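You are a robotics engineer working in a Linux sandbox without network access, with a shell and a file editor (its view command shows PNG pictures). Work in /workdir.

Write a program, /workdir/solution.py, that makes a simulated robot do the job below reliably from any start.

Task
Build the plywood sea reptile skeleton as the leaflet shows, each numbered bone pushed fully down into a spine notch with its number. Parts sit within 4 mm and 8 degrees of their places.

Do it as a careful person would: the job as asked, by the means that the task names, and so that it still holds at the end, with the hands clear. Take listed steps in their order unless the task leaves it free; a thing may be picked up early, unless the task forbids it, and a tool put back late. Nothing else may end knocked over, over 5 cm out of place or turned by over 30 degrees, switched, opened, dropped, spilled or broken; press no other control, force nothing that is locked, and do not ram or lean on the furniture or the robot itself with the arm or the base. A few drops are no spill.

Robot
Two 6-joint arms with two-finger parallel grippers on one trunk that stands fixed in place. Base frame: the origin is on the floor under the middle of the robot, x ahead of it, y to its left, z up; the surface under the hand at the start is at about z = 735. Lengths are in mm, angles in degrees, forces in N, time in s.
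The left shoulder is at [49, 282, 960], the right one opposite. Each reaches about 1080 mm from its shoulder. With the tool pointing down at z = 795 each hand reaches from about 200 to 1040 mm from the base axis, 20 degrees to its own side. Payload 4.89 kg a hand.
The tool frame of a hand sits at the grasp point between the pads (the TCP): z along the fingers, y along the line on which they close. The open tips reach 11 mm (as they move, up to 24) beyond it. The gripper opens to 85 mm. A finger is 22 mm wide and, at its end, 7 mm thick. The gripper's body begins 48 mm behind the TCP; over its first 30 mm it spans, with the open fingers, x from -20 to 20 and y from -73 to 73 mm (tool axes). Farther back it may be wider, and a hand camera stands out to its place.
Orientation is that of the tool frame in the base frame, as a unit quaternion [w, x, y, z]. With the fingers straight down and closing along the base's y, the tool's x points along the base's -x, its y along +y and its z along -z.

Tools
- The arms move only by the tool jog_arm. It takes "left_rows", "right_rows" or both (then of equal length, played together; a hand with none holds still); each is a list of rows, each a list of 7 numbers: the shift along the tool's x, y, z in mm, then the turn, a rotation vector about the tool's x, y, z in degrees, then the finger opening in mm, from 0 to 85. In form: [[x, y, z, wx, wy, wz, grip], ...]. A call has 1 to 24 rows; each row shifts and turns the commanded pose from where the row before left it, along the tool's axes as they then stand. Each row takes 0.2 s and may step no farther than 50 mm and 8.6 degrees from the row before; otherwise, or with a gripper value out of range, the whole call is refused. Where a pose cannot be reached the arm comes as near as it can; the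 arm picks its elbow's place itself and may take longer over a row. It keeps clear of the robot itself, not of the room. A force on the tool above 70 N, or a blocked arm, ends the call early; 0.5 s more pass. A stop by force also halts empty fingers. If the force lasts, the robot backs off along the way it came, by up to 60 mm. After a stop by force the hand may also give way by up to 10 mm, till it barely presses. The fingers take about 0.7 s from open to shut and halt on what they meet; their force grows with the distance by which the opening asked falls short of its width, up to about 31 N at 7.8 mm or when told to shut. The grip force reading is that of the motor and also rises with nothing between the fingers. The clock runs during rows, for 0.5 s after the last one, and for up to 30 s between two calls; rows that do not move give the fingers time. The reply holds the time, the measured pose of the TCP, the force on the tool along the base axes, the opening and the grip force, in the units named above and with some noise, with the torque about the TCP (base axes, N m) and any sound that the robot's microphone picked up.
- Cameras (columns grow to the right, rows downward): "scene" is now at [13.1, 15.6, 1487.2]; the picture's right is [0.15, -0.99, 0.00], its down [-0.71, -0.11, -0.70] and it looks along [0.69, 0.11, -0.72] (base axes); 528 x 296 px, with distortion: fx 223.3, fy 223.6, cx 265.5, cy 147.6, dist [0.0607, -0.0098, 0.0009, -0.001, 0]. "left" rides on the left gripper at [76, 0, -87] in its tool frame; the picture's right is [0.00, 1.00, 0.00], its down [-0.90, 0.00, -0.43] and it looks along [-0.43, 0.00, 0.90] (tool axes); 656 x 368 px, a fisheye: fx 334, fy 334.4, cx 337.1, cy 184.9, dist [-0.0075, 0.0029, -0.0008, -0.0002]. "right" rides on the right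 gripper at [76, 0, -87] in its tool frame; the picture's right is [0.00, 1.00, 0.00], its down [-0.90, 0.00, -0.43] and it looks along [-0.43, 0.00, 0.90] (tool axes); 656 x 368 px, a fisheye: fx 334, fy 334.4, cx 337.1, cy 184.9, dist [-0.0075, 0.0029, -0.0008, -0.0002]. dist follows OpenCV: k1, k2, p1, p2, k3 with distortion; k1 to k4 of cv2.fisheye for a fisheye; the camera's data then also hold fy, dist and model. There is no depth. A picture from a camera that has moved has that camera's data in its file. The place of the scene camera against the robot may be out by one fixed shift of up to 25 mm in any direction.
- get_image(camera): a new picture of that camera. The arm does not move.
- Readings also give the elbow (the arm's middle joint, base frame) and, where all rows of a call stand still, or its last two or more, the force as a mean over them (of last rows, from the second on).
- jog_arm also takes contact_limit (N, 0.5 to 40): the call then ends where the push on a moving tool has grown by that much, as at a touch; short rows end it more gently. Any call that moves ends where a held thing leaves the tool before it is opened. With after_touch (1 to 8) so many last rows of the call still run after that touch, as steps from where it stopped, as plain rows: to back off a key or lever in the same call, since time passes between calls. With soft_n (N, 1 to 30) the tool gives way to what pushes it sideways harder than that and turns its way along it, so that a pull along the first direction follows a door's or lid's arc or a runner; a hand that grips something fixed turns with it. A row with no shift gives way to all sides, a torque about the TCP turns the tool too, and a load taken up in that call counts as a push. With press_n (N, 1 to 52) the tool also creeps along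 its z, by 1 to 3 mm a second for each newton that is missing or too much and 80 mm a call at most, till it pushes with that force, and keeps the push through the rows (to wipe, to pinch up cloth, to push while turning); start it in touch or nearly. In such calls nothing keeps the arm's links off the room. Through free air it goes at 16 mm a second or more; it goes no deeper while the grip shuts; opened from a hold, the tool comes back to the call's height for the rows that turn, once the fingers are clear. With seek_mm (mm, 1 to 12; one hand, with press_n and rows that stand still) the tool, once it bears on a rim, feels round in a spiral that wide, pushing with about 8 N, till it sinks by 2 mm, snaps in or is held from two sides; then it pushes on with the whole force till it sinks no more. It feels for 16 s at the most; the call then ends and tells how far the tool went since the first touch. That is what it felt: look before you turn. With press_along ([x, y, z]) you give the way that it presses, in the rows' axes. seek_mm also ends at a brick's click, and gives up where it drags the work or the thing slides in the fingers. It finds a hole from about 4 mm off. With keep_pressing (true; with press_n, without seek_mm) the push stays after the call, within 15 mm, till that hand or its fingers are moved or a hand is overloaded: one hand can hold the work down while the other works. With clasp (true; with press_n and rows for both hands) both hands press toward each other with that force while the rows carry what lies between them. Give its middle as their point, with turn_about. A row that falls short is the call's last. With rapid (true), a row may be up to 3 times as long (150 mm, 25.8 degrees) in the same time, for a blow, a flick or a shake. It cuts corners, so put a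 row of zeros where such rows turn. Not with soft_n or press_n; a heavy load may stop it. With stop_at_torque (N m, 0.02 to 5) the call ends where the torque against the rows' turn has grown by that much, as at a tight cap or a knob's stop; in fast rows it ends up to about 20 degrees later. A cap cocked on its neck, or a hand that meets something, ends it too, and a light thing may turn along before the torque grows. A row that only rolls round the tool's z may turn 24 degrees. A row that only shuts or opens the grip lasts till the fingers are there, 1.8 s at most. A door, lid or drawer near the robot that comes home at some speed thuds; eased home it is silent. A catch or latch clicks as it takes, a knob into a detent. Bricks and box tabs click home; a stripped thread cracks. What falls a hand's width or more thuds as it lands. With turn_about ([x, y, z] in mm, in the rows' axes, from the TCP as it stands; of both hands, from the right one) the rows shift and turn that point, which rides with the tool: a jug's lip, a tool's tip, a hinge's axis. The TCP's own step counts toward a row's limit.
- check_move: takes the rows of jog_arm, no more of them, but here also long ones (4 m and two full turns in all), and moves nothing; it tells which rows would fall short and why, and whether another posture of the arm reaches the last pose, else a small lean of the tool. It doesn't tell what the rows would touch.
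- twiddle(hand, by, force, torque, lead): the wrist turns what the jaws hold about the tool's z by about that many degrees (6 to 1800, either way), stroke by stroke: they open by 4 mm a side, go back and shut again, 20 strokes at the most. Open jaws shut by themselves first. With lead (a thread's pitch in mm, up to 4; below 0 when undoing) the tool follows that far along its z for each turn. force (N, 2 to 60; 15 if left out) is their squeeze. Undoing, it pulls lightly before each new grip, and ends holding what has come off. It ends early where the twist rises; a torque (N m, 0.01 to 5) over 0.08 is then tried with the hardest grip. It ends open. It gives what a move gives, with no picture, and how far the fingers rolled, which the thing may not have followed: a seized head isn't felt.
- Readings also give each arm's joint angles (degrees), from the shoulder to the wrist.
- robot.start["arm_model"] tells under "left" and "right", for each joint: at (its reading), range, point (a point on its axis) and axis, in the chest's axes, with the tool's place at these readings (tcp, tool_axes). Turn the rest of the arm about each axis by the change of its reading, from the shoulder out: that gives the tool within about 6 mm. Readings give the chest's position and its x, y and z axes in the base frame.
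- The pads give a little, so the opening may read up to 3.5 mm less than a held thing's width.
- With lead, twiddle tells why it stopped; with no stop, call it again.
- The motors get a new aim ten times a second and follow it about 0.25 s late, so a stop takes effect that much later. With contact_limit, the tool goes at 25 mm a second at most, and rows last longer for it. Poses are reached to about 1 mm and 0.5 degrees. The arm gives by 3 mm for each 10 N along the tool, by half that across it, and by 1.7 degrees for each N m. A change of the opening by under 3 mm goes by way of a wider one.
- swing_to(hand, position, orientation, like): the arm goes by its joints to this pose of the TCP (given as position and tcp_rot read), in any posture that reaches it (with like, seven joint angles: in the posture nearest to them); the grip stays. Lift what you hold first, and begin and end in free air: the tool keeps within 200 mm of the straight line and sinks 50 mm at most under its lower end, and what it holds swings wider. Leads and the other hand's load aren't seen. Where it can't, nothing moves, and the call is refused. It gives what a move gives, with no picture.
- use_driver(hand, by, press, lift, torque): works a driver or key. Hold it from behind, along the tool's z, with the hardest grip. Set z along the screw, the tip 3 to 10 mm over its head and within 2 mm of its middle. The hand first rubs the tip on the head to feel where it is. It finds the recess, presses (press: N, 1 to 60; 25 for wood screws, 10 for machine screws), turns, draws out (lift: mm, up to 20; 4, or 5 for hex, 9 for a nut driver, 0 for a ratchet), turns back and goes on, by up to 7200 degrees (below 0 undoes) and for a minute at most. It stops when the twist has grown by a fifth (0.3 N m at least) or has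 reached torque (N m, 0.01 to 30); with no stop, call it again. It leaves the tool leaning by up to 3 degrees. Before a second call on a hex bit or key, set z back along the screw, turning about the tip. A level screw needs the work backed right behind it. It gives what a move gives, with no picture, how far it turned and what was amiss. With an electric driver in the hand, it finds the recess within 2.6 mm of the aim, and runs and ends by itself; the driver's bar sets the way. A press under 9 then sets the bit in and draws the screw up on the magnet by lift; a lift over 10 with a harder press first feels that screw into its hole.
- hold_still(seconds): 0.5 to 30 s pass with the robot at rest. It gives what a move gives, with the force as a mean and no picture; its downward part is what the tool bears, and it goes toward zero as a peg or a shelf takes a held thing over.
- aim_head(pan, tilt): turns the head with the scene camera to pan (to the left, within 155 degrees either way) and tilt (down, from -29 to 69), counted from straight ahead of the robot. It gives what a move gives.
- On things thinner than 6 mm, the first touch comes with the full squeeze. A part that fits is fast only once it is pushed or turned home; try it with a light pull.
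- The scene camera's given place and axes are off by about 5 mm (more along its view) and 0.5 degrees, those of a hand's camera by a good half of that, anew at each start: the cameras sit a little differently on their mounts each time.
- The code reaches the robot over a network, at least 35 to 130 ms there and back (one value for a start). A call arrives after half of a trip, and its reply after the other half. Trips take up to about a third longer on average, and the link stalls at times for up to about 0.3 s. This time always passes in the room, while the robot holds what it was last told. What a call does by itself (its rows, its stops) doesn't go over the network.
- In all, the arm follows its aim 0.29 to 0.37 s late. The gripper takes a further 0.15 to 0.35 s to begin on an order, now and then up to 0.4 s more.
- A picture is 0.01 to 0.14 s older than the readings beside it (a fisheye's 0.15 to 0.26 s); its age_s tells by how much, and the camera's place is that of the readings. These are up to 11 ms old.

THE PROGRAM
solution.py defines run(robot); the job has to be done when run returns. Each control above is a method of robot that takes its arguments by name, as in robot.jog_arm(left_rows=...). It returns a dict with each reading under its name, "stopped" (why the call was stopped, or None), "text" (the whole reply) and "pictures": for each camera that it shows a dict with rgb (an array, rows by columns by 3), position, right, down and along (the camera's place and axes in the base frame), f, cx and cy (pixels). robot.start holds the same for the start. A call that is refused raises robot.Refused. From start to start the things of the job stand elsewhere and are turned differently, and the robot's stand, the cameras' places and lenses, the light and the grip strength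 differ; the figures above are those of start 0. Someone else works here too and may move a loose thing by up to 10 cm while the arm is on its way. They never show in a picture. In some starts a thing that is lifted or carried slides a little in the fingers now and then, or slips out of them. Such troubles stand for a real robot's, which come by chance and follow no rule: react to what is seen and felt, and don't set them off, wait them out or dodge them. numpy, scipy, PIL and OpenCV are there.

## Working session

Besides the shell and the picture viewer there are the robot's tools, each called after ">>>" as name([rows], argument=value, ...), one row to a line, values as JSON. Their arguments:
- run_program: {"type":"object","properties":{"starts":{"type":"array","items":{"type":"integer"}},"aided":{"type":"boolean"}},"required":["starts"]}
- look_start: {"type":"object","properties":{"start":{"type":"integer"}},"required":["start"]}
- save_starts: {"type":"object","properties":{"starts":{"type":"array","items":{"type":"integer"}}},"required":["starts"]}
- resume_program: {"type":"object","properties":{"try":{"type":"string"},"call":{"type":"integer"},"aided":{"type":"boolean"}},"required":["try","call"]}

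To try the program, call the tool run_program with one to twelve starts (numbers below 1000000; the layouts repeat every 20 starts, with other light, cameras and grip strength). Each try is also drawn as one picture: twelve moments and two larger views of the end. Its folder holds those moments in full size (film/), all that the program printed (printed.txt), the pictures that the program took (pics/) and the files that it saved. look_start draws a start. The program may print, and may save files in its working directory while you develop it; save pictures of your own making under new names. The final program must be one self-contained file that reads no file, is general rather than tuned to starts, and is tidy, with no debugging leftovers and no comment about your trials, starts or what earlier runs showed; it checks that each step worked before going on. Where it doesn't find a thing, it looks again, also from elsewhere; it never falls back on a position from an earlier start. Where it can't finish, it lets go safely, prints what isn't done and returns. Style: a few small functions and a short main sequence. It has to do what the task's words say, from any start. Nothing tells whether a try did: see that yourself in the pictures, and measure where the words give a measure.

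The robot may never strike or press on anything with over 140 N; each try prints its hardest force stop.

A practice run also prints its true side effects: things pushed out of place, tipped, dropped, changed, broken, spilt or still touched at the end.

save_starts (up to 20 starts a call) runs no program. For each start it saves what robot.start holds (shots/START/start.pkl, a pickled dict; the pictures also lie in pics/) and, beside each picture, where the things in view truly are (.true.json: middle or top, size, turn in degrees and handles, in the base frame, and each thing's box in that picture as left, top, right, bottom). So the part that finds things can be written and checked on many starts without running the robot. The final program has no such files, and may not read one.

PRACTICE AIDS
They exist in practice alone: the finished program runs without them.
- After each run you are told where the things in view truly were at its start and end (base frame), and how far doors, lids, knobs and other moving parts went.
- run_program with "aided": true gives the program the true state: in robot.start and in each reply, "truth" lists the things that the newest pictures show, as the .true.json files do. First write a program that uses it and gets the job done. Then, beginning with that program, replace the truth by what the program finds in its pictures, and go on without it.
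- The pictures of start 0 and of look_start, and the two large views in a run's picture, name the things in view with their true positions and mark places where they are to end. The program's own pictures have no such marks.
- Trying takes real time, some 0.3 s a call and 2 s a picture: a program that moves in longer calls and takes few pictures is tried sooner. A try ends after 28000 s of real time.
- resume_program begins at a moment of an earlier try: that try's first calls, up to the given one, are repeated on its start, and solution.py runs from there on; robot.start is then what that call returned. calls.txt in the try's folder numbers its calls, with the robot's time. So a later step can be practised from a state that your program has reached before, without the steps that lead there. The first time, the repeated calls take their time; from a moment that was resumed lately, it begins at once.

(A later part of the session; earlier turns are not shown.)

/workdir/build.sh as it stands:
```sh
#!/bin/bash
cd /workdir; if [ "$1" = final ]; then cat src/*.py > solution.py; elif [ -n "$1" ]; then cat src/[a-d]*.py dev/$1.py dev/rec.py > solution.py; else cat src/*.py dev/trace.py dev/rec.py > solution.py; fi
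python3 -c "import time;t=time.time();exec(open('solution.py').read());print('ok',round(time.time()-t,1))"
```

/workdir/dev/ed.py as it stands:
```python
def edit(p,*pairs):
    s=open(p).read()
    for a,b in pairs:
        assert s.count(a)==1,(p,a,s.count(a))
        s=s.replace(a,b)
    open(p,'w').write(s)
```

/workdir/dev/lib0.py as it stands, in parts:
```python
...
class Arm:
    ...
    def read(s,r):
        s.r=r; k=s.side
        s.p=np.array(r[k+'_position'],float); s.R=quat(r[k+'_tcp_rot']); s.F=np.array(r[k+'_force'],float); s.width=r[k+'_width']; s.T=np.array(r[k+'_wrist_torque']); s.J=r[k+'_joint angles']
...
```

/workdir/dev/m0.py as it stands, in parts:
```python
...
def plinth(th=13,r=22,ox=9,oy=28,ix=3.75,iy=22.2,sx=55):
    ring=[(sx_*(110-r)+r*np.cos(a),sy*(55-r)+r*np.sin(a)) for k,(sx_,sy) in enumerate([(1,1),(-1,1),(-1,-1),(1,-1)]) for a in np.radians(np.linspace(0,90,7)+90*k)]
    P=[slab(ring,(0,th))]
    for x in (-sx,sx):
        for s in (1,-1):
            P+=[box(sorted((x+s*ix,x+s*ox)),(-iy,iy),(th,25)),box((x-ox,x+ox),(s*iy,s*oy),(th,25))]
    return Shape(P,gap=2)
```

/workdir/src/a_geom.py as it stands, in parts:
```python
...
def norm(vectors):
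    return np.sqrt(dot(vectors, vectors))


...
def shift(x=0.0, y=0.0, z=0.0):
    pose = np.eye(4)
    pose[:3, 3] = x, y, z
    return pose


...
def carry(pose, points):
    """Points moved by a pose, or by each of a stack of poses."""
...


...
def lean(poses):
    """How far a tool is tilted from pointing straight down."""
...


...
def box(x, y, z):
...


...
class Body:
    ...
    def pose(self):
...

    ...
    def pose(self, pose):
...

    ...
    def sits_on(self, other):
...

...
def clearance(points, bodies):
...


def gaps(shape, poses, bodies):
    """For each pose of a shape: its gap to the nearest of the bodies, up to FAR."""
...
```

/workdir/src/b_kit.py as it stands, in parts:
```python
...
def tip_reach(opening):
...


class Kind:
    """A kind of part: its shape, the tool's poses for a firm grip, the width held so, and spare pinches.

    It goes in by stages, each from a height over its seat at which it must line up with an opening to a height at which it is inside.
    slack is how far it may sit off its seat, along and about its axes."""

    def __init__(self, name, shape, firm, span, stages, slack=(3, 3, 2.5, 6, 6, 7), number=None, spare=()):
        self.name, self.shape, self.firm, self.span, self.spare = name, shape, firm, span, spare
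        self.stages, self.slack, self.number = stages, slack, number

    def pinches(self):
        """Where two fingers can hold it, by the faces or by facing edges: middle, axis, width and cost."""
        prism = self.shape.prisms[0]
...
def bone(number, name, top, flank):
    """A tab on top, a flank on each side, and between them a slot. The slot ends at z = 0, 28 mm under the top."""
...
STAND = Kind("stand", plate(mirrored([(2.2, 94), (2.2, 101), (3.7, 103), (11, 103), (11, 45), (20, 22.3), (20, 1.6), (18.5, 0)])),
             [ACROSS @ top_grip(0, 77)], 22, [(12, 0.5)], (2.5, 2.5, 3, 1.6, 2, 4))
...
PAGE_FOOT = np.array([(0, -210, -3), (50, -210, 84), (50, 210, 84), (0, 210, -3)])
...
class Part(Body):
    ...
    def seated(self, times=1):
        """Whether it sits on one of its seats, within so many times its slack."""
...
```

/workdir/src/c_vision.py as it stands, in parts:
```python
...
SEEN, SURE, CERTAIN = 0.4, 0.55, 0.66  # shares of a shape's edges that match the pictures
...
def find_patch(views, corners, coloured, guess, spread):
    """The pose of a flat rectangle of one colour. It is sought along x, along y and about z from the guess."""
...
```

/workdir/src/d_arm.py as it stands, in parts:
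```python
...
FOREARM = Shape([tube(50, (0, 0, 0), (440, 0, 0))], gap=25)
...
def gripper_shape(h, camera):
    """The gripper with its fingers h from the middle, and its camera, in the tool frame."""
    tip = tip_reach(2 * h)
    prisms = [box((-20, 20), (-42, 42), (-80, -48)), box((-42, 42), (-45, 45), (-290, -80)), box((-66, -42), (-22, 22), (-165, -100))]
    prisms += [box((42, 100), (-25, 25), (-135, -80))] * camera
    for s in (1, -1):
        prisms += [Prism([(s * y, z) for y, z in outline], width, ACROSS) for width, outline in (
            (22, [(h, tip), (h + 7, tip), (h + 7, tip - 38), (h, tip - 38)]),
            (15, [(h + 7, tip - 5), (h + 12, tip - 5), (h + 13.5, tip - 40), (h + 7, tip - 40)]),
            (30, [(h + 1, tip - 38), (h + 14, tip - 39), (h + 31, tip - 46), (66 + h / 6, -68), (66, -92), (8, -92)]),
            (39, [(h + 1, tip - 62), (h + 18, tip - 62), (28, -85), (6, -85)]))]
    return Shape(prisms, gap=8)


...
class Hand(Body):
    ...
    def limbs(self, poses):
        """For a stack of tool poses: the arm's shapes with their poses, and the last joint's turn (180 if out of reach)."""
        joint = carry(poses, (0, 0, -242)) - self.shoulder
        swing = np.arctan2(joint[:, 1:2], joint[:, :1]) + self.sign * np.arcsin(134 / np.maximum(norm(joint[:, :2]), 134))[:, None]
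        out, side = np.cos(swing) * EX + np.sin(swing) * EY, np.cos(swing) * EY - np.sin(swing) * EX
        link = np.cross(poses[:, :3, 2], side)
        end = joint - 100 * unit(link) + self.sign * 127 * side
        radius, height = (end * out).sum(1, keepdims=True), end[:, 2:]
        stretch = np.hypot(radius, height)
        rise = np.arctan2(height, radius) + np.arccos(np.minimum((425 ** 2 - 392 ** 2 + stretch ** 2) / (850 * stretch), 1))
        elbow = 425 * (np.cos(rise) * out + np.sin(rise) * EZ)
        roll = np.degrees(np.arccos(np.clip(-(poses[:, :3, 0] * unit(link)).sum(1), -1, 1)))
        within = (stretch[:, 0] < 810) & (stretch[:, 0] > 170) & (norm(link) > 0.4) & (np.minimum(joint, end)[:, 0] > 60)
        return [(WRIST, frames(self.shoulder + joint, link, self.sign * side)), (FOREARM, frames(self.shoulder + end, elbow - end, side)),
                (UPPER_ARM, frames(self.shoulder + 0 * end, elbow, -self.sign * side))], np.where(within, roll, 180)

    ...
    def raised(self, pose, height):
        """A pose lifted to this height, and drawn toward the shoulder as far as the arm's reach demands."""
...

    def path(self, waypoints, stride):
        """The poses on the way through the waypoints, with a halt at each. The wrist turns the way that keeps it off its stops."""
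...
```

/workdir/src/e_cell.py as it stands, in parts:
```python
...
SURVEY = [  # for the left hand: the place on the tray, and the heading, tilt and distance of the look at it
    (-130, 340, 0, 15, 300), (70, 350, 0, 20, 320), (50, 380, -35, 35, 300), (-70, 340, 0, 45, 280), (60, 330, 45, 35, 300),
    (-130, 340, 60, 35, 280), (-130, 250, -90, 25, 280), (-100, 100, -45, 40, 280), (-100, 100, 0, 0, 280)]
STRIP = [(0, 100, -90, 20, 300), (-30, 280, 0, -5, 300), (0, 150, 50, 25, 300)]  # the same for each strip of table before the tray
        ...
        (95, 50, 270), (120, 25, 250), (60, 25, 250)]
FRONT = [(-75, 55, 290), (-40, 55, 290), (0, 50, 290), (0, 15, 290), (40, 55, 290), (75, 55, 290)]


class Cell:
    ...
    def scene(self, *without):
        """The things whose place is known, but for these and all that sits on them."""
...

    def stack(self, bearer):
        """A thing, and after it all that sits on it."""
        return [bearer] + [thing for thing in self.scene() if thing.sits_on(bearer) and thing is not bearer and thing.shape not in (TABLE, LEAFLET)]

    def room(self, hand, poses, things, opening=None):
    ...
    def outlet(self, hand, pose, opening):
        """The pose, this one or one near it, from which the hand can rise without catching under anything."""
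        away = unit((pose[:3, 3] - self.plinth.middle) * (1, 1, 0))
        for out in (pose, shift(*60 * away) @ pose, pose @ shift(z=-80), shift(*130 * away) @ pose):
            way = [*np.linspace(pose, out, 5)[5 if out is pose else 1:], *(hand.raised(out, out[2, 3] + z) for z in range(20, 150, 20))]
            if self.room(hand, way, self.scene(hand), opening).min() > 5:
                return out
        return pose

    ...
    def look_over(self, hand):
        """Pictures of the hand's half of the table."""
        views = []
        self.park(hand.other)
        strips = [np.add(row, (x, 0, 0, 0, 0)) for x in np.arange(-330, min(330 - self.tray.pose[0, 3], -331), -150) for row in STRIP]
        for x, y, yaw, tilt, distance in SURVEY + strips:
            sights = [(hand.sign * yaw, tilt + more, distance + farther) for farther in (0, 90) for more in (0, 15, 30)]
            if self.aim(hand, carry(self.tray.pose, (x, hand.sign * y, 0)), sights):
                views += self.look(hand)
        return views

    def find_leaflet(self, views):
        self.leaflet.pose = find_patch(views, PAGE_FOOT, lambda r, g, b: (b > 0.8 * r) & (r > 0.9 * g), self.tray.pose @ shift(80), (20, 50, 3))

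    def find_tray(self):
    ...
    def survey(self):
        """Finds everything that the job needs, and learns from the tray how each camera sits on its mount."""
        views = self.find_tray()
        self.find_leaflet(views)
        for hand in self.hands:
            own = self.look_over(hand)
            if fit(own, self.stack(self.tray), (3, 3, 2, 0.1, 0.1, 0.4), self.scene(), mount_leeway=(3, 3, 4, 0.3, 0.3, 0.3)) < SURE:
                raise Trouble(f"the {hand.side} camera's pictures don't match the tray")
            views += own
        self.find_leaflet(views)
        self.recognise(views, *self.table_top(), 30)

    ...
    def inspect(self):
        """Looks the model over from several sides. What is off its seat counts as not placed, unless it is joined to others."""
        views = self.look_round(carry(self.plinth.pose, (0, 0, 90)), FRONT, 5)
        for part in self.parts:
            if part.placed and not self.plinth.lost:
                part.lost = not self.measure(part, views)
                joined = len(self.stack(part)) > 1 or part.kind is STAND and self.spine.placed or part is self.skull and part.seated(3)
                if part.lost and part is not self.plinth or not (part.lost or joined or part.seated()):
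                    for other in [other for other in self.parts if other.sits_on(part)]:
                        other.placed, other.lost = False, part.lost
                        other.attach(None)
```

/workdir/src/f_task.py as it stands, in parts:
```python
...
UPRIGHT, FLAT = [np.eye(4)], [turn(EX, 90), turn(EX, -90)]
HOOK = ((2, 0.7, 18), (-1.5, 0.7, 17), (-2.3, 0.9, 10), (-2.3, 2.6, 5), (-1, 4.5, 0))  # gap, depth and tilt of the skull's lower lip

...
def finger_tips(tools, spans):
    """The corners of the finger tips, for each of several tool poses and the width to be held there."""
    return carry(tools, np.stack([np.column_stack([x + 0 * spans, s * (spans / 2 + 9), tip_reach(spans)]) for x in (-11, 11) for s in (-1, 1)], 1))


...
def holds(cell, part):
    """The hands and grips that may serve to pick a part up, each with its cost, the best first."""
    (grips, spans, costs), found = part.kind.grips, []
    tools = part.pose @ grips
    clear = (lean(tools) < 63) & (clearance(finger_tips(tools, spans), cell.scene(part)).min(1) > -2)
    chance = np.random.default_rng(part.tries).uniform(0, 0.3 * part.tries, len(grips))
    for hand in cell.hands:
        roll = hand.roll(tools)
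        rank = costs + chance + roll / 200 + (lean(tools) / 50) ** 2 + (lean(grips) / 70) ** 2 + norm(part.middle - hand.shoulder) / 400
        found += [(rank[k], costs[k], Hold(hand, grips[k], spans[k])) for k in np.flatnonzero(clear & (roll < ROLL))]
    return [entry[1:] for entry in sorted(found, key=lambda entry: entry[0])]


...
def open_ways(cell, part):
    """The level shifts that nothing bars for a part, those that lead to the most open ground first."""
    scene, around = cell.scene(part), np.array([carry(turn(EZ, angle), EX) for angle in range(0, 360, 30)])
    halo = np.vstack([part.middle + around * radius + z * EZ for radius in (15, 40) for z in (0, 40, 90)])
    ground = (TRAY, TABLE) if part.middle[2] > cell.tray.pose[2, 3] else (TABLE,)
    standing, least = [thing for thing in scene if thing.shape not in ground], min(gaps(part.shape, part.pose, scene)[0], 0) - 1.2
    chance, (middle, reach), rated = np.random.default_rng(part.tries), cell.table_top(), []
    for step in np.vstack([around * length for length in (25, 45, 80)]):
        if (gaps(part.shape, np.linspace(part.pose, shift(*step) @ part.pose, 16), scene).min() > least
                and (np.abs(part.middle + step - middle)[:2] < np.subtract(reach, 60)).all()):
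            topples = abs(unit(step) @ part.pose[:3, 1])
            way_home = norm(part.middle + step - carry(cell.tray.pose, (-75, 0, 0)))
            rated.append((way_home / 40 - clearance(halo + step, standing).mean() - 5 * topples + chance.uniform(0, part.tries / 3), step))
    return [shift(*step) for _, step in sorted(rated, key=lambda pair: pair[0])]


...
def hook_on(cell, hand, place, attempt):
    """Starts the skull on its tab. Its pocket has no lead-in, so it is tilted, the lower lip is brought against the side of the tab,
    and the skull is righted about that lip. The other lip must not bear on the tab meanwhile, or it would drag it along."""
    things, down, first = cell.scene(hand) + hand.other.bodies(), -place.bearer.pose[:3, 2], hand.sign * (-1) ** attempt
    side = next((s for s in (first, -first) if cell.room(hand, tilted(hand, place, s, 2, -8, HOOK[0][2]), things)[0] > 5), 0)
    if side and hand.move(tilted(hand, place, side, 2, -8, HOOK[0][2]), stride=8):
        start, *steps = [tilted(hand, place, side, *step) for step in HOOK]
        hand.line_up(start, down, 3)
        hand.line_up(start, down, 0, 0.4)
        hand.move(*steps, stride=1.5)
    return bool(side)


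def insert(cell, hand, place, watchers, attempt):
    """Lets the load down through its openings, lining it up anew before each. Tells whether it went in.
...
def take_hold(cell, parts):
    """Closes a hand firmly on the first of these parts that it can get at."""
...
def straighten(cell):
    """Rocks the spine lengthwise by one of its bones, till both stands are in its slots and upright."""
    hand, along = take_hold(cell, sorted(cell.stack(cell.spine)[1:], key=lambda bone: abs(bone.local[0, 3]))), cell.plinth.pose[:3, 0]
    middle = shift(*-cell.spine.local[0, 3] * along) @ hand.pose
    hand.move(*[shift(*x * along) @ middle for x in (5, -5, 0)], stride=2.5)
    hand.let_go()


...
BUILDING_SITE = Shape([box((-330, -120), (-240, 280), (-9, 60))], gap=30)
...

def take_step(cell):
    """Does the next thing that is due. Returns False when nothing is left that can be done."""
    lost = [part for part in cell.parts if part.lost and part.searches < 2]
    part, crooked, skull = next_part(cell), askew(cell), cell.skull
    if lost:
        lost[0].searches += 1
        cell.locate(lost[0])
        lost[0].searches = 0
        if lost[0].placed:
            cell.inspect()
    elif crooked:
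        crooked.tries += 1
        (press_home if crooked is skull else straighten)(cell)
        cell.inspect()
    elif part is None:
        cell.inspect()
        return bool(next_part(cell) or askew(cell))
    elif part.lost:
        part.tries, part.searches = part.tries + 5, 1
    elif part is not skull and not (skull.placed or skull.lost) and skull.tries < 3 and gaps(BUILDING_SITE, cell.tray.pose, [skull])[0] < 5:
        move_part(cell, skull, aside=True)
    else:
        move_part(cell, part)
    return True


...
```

```bash
cd /workdir && python3 - <<'E'
import sys,re; sys.path.insert(0,'dev')
from ed import edit
edit('src/b_kit.py',("""    It goes in by stages, each from a height over its seat at which it must line up with an opening to a height at which it is inside.
    slack is how far it may sit off its seat, along and about its axes.""","""    It goes in by stages, each from a height over its seat at which it must line up with an opening to a height
    at which it is inside. slack is how far it may sit off its seat, along and about its axes."""))
edit('src/d_arm.py',("""box((-42, 42), (-45, 45), (-290, -80)), box((-66, -42), (-22, 22), (-165, -100))]
    prisms += [box((42, 100), (-25, 25), (-135, -80))] * camera
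""","""box((-42, 42), (-45, 45), (-290, -80))]
    prisms += [box((-66, -42), (-22, 22), (-165, -100))] + [box((42, 100), (-25, 25), (-135, -80))] * camera
"""),("self.sign * side)), (FOREARM,","self.sign * side)),\n                (FOREARM,"))
edit('src/e_cell.py',("for thing in self.scene() if thing.sits_on(bearer)","for thing in self.scene()\n                           if thing.sits_on(bearer)"),
("""            way = [*np.linspace(pose, out, 5)[5 if out is pose else 1:], *(hand.raised(out, out[2, 3] + z) for z in range(20, 150, 20))]
""","""            way = [] if out is pose else list(np.linspace(pose, out, 5)[1:])
            way += [hand.raised(out, out[2, 3] + z) for z in range(20, 150, 20)]
"""),
("""        strips = [np.add(row, (x, 0, 0, 0, 0)) for x in np.arange(-330, min(330 - self.tray.pose[0, 3], -331), -150) for row in STRIP]
        for x, y, yaw, tilt, distance in SURVEY + strips:
""","""        strips = np.arange(-330, min(330 - self.tray.pose[0, 3], -331), -150)
        for x, y, yaw, tilt, distance in SURVEY + [np.add(row, (x, 0, 0, 0, 0)) for x in strips for row in STRIP]:
"""),
("""        self.leaflet.pose = find_patch(views, PAGE_FOOT, lambda r, g, b: (b > 0.8 * r) & (r > 0.9 * g), self.tray.pose @ shift(80), (20, 50, 3))
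""","""        guess = self.tray.pose @ shift(80)
        self.leaflet.pose = find_patch(views, PAGE_FOOT, lambda r, g, b: (b > 0.8 * r) & (r > 0.9 * g), guess, (20, 50, 3))
"""),
("self.scene(), mount_leeway=(3, 3, 4, 0.3, 0.3, 0.3)) < SURE","self.scene(), mount_leeway=MOUNT_LEEWAY) < SURE"),
("FRONT = [","MOUNT_LEEWAY = (3, 3, 4, 0.3, 0.3, 0.3)\nFRONT = ["),
("joined = len(self.stack(part)) > 1 or part.kind is STAND and self.spine.placed or part is self.skull and part.seated(3)",
 "joined = (len(self.stack(part)) > 1 or part.kind is STAND and self.spine.placed\n                          or part is self.skull and part.seated(3))"))
s=open('src/e_cell.py').read(); m="MOUNT_LEEWAY = (3, 3, 4, 0.3, 0.3, 0.3)\n"; s=s.replace(m,''); s=s.replace("(75, 55, 290)]\n","(75, 55, 290)]\n"+m); open('src/e_cell.py','w').write(s)
edit('src/f_task.py',("HOOK = ((2, 0.7, 18), (-1.5, 0.7, 17), (-2.3, 0.9, 10), (-2.3, 2.6, 5), (-1, 4.5, 0))  # gap, depth and tilt of the skull's lower lip",
"HOOK = (  # gap, depth and tilt of the skull's lower lip\n    (2, 0.7, 18), (-1.5, 0.7, 17), (-2.3, 0.9, 10), (-2.3, 2.6, 5), (-1, 4.5, 0))"),
("    return carry(tools, np.stack([np.column_stack([x + 0 * spans, s * (spans / 2 + 9), tip_reach(spans)]) for x in (-11, 11) for s in (-1, 1)], 1))",
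"    corners = [np.column_stack([x + 0 * spans, s * (spans / 2 + 9), tip_reach(spans)]) for x in (-11, 11) for s in (-1, 1)]\n    return carry(tools, np.stack(corners, 1))"),
(" + (lean(grips) / 70) ** 2 + norm(part.middle - hand.shoulder) / 400"," + (lean(grips) / 70) ** 2\n        rank += norm(part.middle - hand.shoulder) / 400"),
("""            rated.append((way_home / 40 - clearance(halo + step, standing).mean() - 5 * topples + chance.uniform(0, part.tries / 3), step))""",
"""            room = clearance(halo + step, standing).mean()
            rated.append((way_home / 40 - room - 5 * topples + chance.uniform(0, part.tries / 3), step))"""),
('''so it is tilted, the lower lip is brought against the side of the tab,
    and the skull is righted about that lip. The other lip must not bear on the tab meanwhile, or it would drag it along."""''',
'''so it is tilted, the lower lip is brought against the side
    of the tab, and the skull is righted about that lip. The other lip keeps off the tab, or it would drag it along."""'''),
("    hand, along = take_hold(cell, sorted(cell.stack(cell.spine)[1:], key=lambda bone: abs(bone.local[0, 3]))), cell.plinth.pose[:3, 0]",
"    bones = sorted(cell.stack(cell.spine)[1:], key=lambda part: abs(part.local[0, 3]))\n    hand, along = take_hold(cell, bones), cell.plinth.pose[:3, 0]"),
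("    elif part is not skull and not (skull.placed or skull.lost) and skull.tries < 3 and gaps(BUILDING_SITE, cell.tray.pose, [skull])[0] < 5:",
"    elif part is not skull and skull.tries < 3 and in_the_way(cell, skull):"),
("def take_step(cell):",'''def in_the_way(cell, part):
    return not (part.placed or part.lost) and gaps(BUILDING_SITE, cell.tray.pose, [part])[0] < 5


def take_step(cell):'''))
E
./build.sh final; grep -h "fit tray" runs/01[6-9]*/log.txt runs/02*/log.txt | awk '{for(i=1;i<=NF;i++) if($i=="tray") print $(i+1),$(i+2)}' | sort -k2 -n | head -8 | tr '\n' ';'; echo; grep -hE "fit [a-z 0-9]+ v[12] " runs/01[78]*/log.txt | sed -E 's/.*fit ([a-z 0-9]+) v([12]) ([0-9.]+) .*/\3 \1 v\2/' | sort -n | head -12 | tr '\n' ';'; T=300 ./py dev/fake.py 16 | cut -c1-500
```

```text
ok 0.8
v2 0.56;v2 0.57;v2 0.57;v2 0.57;v2 0.58;v2 0.59;v2 0.59;v2 0.59;
0.39 flipper pair v1;0.39 tail bone v2;0.54 tail bone v2;0.55 neck bone v1;0.56 rib 3 v2;0.56 tray v2;0.57 flipper pair v1;0.57 rib 3 v1;0.57 skull v2;0.57 tray v2;0.58 flipper pair v1;0.58 neck bone v1;The skeleton is built.
16 [skull [-243. -239.    0.    0.    0.    8.]] skull:r* plint:r stand:l stand:l spine:r rib 5:r rib 5:r rib 6:r rib 3:r rib 3:l rib 4:r rib 4:r flipp:l flipp:l tail :r tail :l neck :r neck :l neck :l skull:l sim 687 pics 194 calls 571 cpu 27
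```

```bash
cd /workdir && grep -n "SURE\|SEEN" src/*.py
```

```text
src/c_vision.py:7:SEEN, SURE, CERTAIN = 0.4, 0.55, 0.66  # shares of a shape's edges that match the pictures
src/e_cell.py:143:            if fit(views, self.stack(self.tray), (8, 8, 3, 0.1, 0.1, 1)) > SEEN:
src/e_cell.py:153:            if fit(own, self.stack(self.tray), (3, 3, 2, 0.1, 0.1, 0.4), self.scene(), mount_leeway=MOUNT_LEEWAY) < SURE:
src/e_cell.py:169:            if share > SEEN:
src/e_cell.py:170:                part.pose, part.lost = pose, share < SURE
src/e_cell.py:197:        seen = fit(views, self.stack(part) if part is self.spine else [part], np.multiply(leeway, free), self.scene()) > SEEN
src/f_task.py:212:        if fit(views, [hand.load], leeway, cell.scene(), about=hand.pose @ shift(z=18)) > SEEN:
```

```bash
cd /workdir && cat src/e_cell.py
```

```text
# ---------------------------------------------------------------- the work cell: moving about and keeping track of things

SURVEY = [  # for the left hand: the place on the tray, and the heading, tilt and distance of the look at it
    (-130, 340, 0, 15, 300), (70, 350, 0, 20, 320), (50, 380, -35, 35, 300), (-70, 340, 0, 45, 280), (60, 330, 45, 35, 300),
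    (-130, 340, 60, 35, 280), (-130, 250, -90, 25, 280), (-100, 100, -45, 40, 280), (-100, 100, 0, 0, 280)]
STRIP = [(0, 100, -90, 20, 300), (-30, 280, 0, -5, 300), (0, 150, 50, 25, 300)]  # the same for each strip of table before the tray
RING = [(0, 5, 250), (-60, 25, 250), (-120, 25, 250), (-95, 50, 270), (-45, 55, 270), (0, 35, 250), (0, 60, 290), (45, 55, 270),
        (95, 50, 270), (120, 25, 250), (60, 25, 250)]
FRONT = [(-75, 55, 290), (-40, 55, 290), (0, 50, 290), (0, 15, 290), (40, 55, 290), (75, 55, 290)]
MOUNT_LEEWAY = (3, 3, 4, 0.3, 0.3, 0.3)


class Cell:
    def __init__(self, robot):
        self.robot, self.hands = robot, (Hand(robot, "left"), Hand(robot, "right"))
        self.hands[0].other, self.hands[1].other = self.hands[::-1]
        self.tray = Body(TRAY, shift(800, 0, TABLE_LEVEL + 9))
        self.leaflet = Body(LEAFLET, shift(80), self.tray)
        self.fixtures = [Body(TABLE, np.eye(4), self.tray), self.tray, self.leaflet]
        self.fixtures += [Body(rails(kind), shift(x, y) @ ACROSS, self.tray) for kind, x, y in RACK]
        self.plinth, self.skull = (Part(kind, self.tray.pose @ shift(-250), lost=True) for kind in (PLINTH, SKULL))
        racked = [Part(kind, shift(x, y, -kind.shape.low[2]) @ ACROSS, self.tray) for kind, x, y in RACK]
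        self.parts, self.spine = [self.plinth, *racked, self.skull], racked[2]

    def scene(self, *without):
        """The things whose place is known, but for these and all that sits on them."""
        things = self.fixtures + self.parts
        without += tuple(thing for thing in things if thing.lost)
        return [thing for thing in things if not any(thing.sits_on(other) for other in without)]

    def stack(self, bearer):
        """A thing, and after it all that sits on it."""
        return [bearer] + [thing for thing in self.scene()
                           if thing.sits_on(bearer) and thing is not bearer and thing.shape not in (TABLE, LEAFLET)]

    def room(self, hand, poses, things, opening=None):
        """For each tool pose: the gap that the arm and its load keep from the things, negative if out of reach."""
        poses = np.reshape(poses, (-1, 4, 4))
        limbs, roll = hand.limbs(poses)
        least, within = np.full(len(poses), -FAR), roll < ROLL
        moving = [(gripper(opening) if opening else hand.shape, poses), *limbs]
        moving += [(hand.load.shape, poses @ hand.load.local)] if hand.load else []
        least[within] = np.min([gaps(shape, stack[within], things) for shape, stack in moving], axis=0)
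        return least

    def outlet(self, hand, pose, opening):
        """The pose, this one or one near it, from which the hand can rise without catching under anything."""
        away = unit((pose[:3, 3] - self.plinth.middle) * (1, 1, 0))
        for out in (pose, shift(*60 * away) @ pose, pose @ shift(z=-80), shift(*130 * away) @ pose):
            way = [] if out is pose else list(np.linspace(pose, out, 5)[1:])
            way += [hand.raised(out, out[2, 3] + z) for z in range(20, 150, 20)]
            if self.room(hand, way, self.scene(hand), opening).min() > 5:
                return out
        return pose

    def route(self, hand, target, other_at=None, opening=None):
        """The lowest way to a pose that keeps clear of everything, as waypoints. None if there is none."""
        things = self.scene(hand) + hand.other.bodies(other_at)
        at_start, at_end = self.room(hand, [hand.pose, target], things, opening)
        if at_end <= 1:
            return None
        first, last = (self.outlet(hand, pose, opening) for pose in (hand.pose, target))
        heights = np.arange(max(first[2, 3], last[2, 3]), 1170, 25)
        routes = [[target]] + [[first, hand.raised(first, z), hand.raised(last, z), last, target] for z in heights]
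        for margin, route in product((13, 5), routes):
            poses = hand.path(route, margin + 2)
            leaving, coming = (norm(poses[:, :3, 3] - end[:3, 3]) < 40 for end in (hand.pose, target))
            needed = np.minimum(np.where(leaving, min(at_start - 1, margin), margin), np.where(coming, at_end - 1, margin))
            if all((self.room(hand, poses[k::4], things, opening) >= needed[k::4]).all() for k in range(min(4, len(poses)))):
                return route
        return None

    def reach(self, hand, target):
        route = self.route(hand, target)
        return bool(route) and hand.move(*route)

    def travel(self, hand, target, then=()):
        """Goes to a pose. The other arm makes way if it must, also for the poses that come then."""
        crowded = self.room(hand, [target, *then], hand.other.bodies()).min() < 20
        if crowded or not self.reach(hand, target):
            self.park(hand.other)
            if not self.reach(hand, target):
                raise Trouble(f"the {hand.side} hand finds no clear way")

    def park(self, hand):
        if norm((hand.pose - hand.rest)[:3, 3]) > 10 and not hand.load:
            self.reach(hand, hand.rest)

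    def aim(self, hand, point, sights, shun=()):
        """Brings a hand's camera to the first of these sights of a point that it can take up."""
        for sight in sights:
            pose = sight_pose(point, *sight)
            if self.room(hand, pose, self.scene() + hand.other.bodies() + list(shun), 85)[0] > 20 and self.reach(hand, pose):
                hand.set_opening(85)
                return True
        return False

    def look(self, *hands):
        reply = self.robot.hold_still(seconds=0.5)
        for hand in self.hands:
            hand.note(reply)
        return [hand.picture() for hand in hands]

    def look_round(self, point, sights, enough):
        """Pictures of a point from several sides, by the nearer hand and, if those are not enough, by the other."""
        views, left = [], list(sights)
        for hand in sorted(self.hands, key=lambda hand: norm(hand.shoulder - point)):
            if len(views) < enough:
                self.park(hand.other)
                for sight in list(left):
                    if self.aim(hand, point, [sight, (*sight[:2], sight[2] + 70)]):
                        views += self.look(hand)
                        left.remove(sight)
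        if not views:
            raise Trouble("no camera can be brought near enough")
        return views

    def look_over(self, hand):
        """Pictures of the hand's half of the table."""
        views = []
        self.park(hand.other)
        strips = np.arange(-330, min(330 - self.tray.pose[0, 3], -331), -150)
        for x, y, yaw, tilt, distance in SURVEY + [np.add(row, (x, 0, 0, 0, 0)) for x in strips for row in STRIP]:
            sights = [(hand.sign * yaw, tilt + more, distance + farther) for farther in (0, 90) for more in (0, 15, 30)]
            if self.aim(hand, carry(self.tray.pose, (x, hand.sign * y, 0)), sights):
                views += self.look(hand)
        return views

    def find_leaflet(self, views):
        guess = self.tray.pose @ shift(80)
        self.leaflet.pose = find_patch(views, PAGE_FOOT, lambda r, g, b: (b > 0.8 * r) & (r > 0.9 * g), guess, (20, 50, 3))

    def find_tray(self):
        """Finds the tray by its green felt and its holders."""
        views = []
        for x, y in ((640, 230), (560, 330), (720, 180)):
            for hand in self.hands:
                self.travel(hand, sight_pose((x, hand.sign * y, TABLE_LEVEL), 0, 12, 470))
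                views += self.look(hand)
            self.tray.pose = find_patch(views, FELT, lambda r, g, b: (g > 1.04 * r) & (b < 1.2 * g), self.tray.pose, (90, 90, 6))
            if fit(views, self.stack(self.tray), (8, 8, 3, 0.1, 0.1, 1)) > SEEN:
                return views
        raise Trouble("the tray of parts is not to be seen")

    def survey(self):
        """Finds everything that the job needs, and learns from the tray how each camera sits on its mount."""
        views = self.find_tray()
        self.find_leaflet(views)
        for hand in self.hands:
            own = self.look_over(hand)
            if fit(own, self.stack(self.tray), (3, 3, 2, 0.1, 0.1, 0.4), self.scene(), mount_leeway=MOUNT_LEEWAY) < SURE:
                raise Trouble(f"the {hand.side} camera's pictures don't match the tray")
            views += own
        self.find_leaflet(views)
        self.recognise(views, *self.table_top(), 30)

    def table_top(self):
        """The middle and the half sizes of the part of the table that the hands can work on."""
        x, y, z = self.tray.pose[:3, 3]
        return np.array([x / 2 + 250, y / 2, z]), (x / 2 - 20, 600)

    def recognise(self, views, spot, reach, top):
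        """Seeks the lost parts about a spot. Each gets the pose that matches the pictures best."""
        for part in sorted((part for part in self.parts if part.lost), key=lambda part: -part.shape.radius):
            scene = self.scene()
            share, pose = best_match(views, part.shape, edge_cloud(views, scene, spot - (*reach, 8), spot + (*reach, top)), scene)
            if share > SEEN:
                part.pose, part.lost = pose, share < SURE

    def search_near(self, part):
        spot = np.append(part.middle[:2], self.tray.pose[2, 3])
        views = self.look_round(spot + 10 * EZ, RING, 7)
        for other in self.parts:
            if not other.lost and not other.placed and norm(other.middle - spot) < 130:
                other.lost = not self.measure(other, views)
        over_model = self.spine.placed and norm((spot - self.spine.middle)[:2]) < 260
        self.recognise(views, spot, np.full(2, 110 + part.shape.radius), 200 if over_model else 100)

    def search_table(self, _):
        views = [view for hand in self.hands for view in self.look_over(hand)]
        self.recognise(views, *self.table_top(), 50)

    def locate(self, part):
        """Looks for a lost part where it is likeliest, then all over the table, then closely at the best guess."""
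        for search in (self.search_near, self.search_table, self.search_near):
            with suppress(Trouble):
                search(part)
            if not part.lost:
                return
        raise Trouble(f"the {part.kind.name} is nowhere to be seen")

    def measure(self, part, views, leeway=(1.5, 1.5, 2.5, 2, 2, 2)):
        """Measures a part anew: the spine together with its bones, the plinth as lying level. Tells whether it was seen."""
        before, free = part.pose, (1, 1, 1, 0, 0, 1) if part is self.plinth and part.placed else 1
        seen = fit(views, self.stack(part) if part is self.spine else [part], np.multiply(leeway, free), self.scene()) > SEEN
        if not seen:
            part.pose = before
        return seen

    def inspect(self):
        """Looks the model over from several sides. What is off its seat counts as not placed, unless it is joined to others."""
        views = self.look_round(carry(self.plinth.pose, (0, 0, 90)), FRONT, 5)
        for part in self.parts:
            if part.placed and not self.plinth.lost:
                part.lost = not self.measure(part, views)
                joined = (len(self.stack(part)) > 1 or part.kind is STAND and self.spine.placed
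                          or part is self.skull and part.seated(3))
                if part.lost and part is not self.plinth or not (part.lost or joined or part.seated()):
                    for other in [other for other in self.parts if other.sits_on(part)]:
                        other.placed, other.lost = False, part.lost
                        other.attach(None)
```

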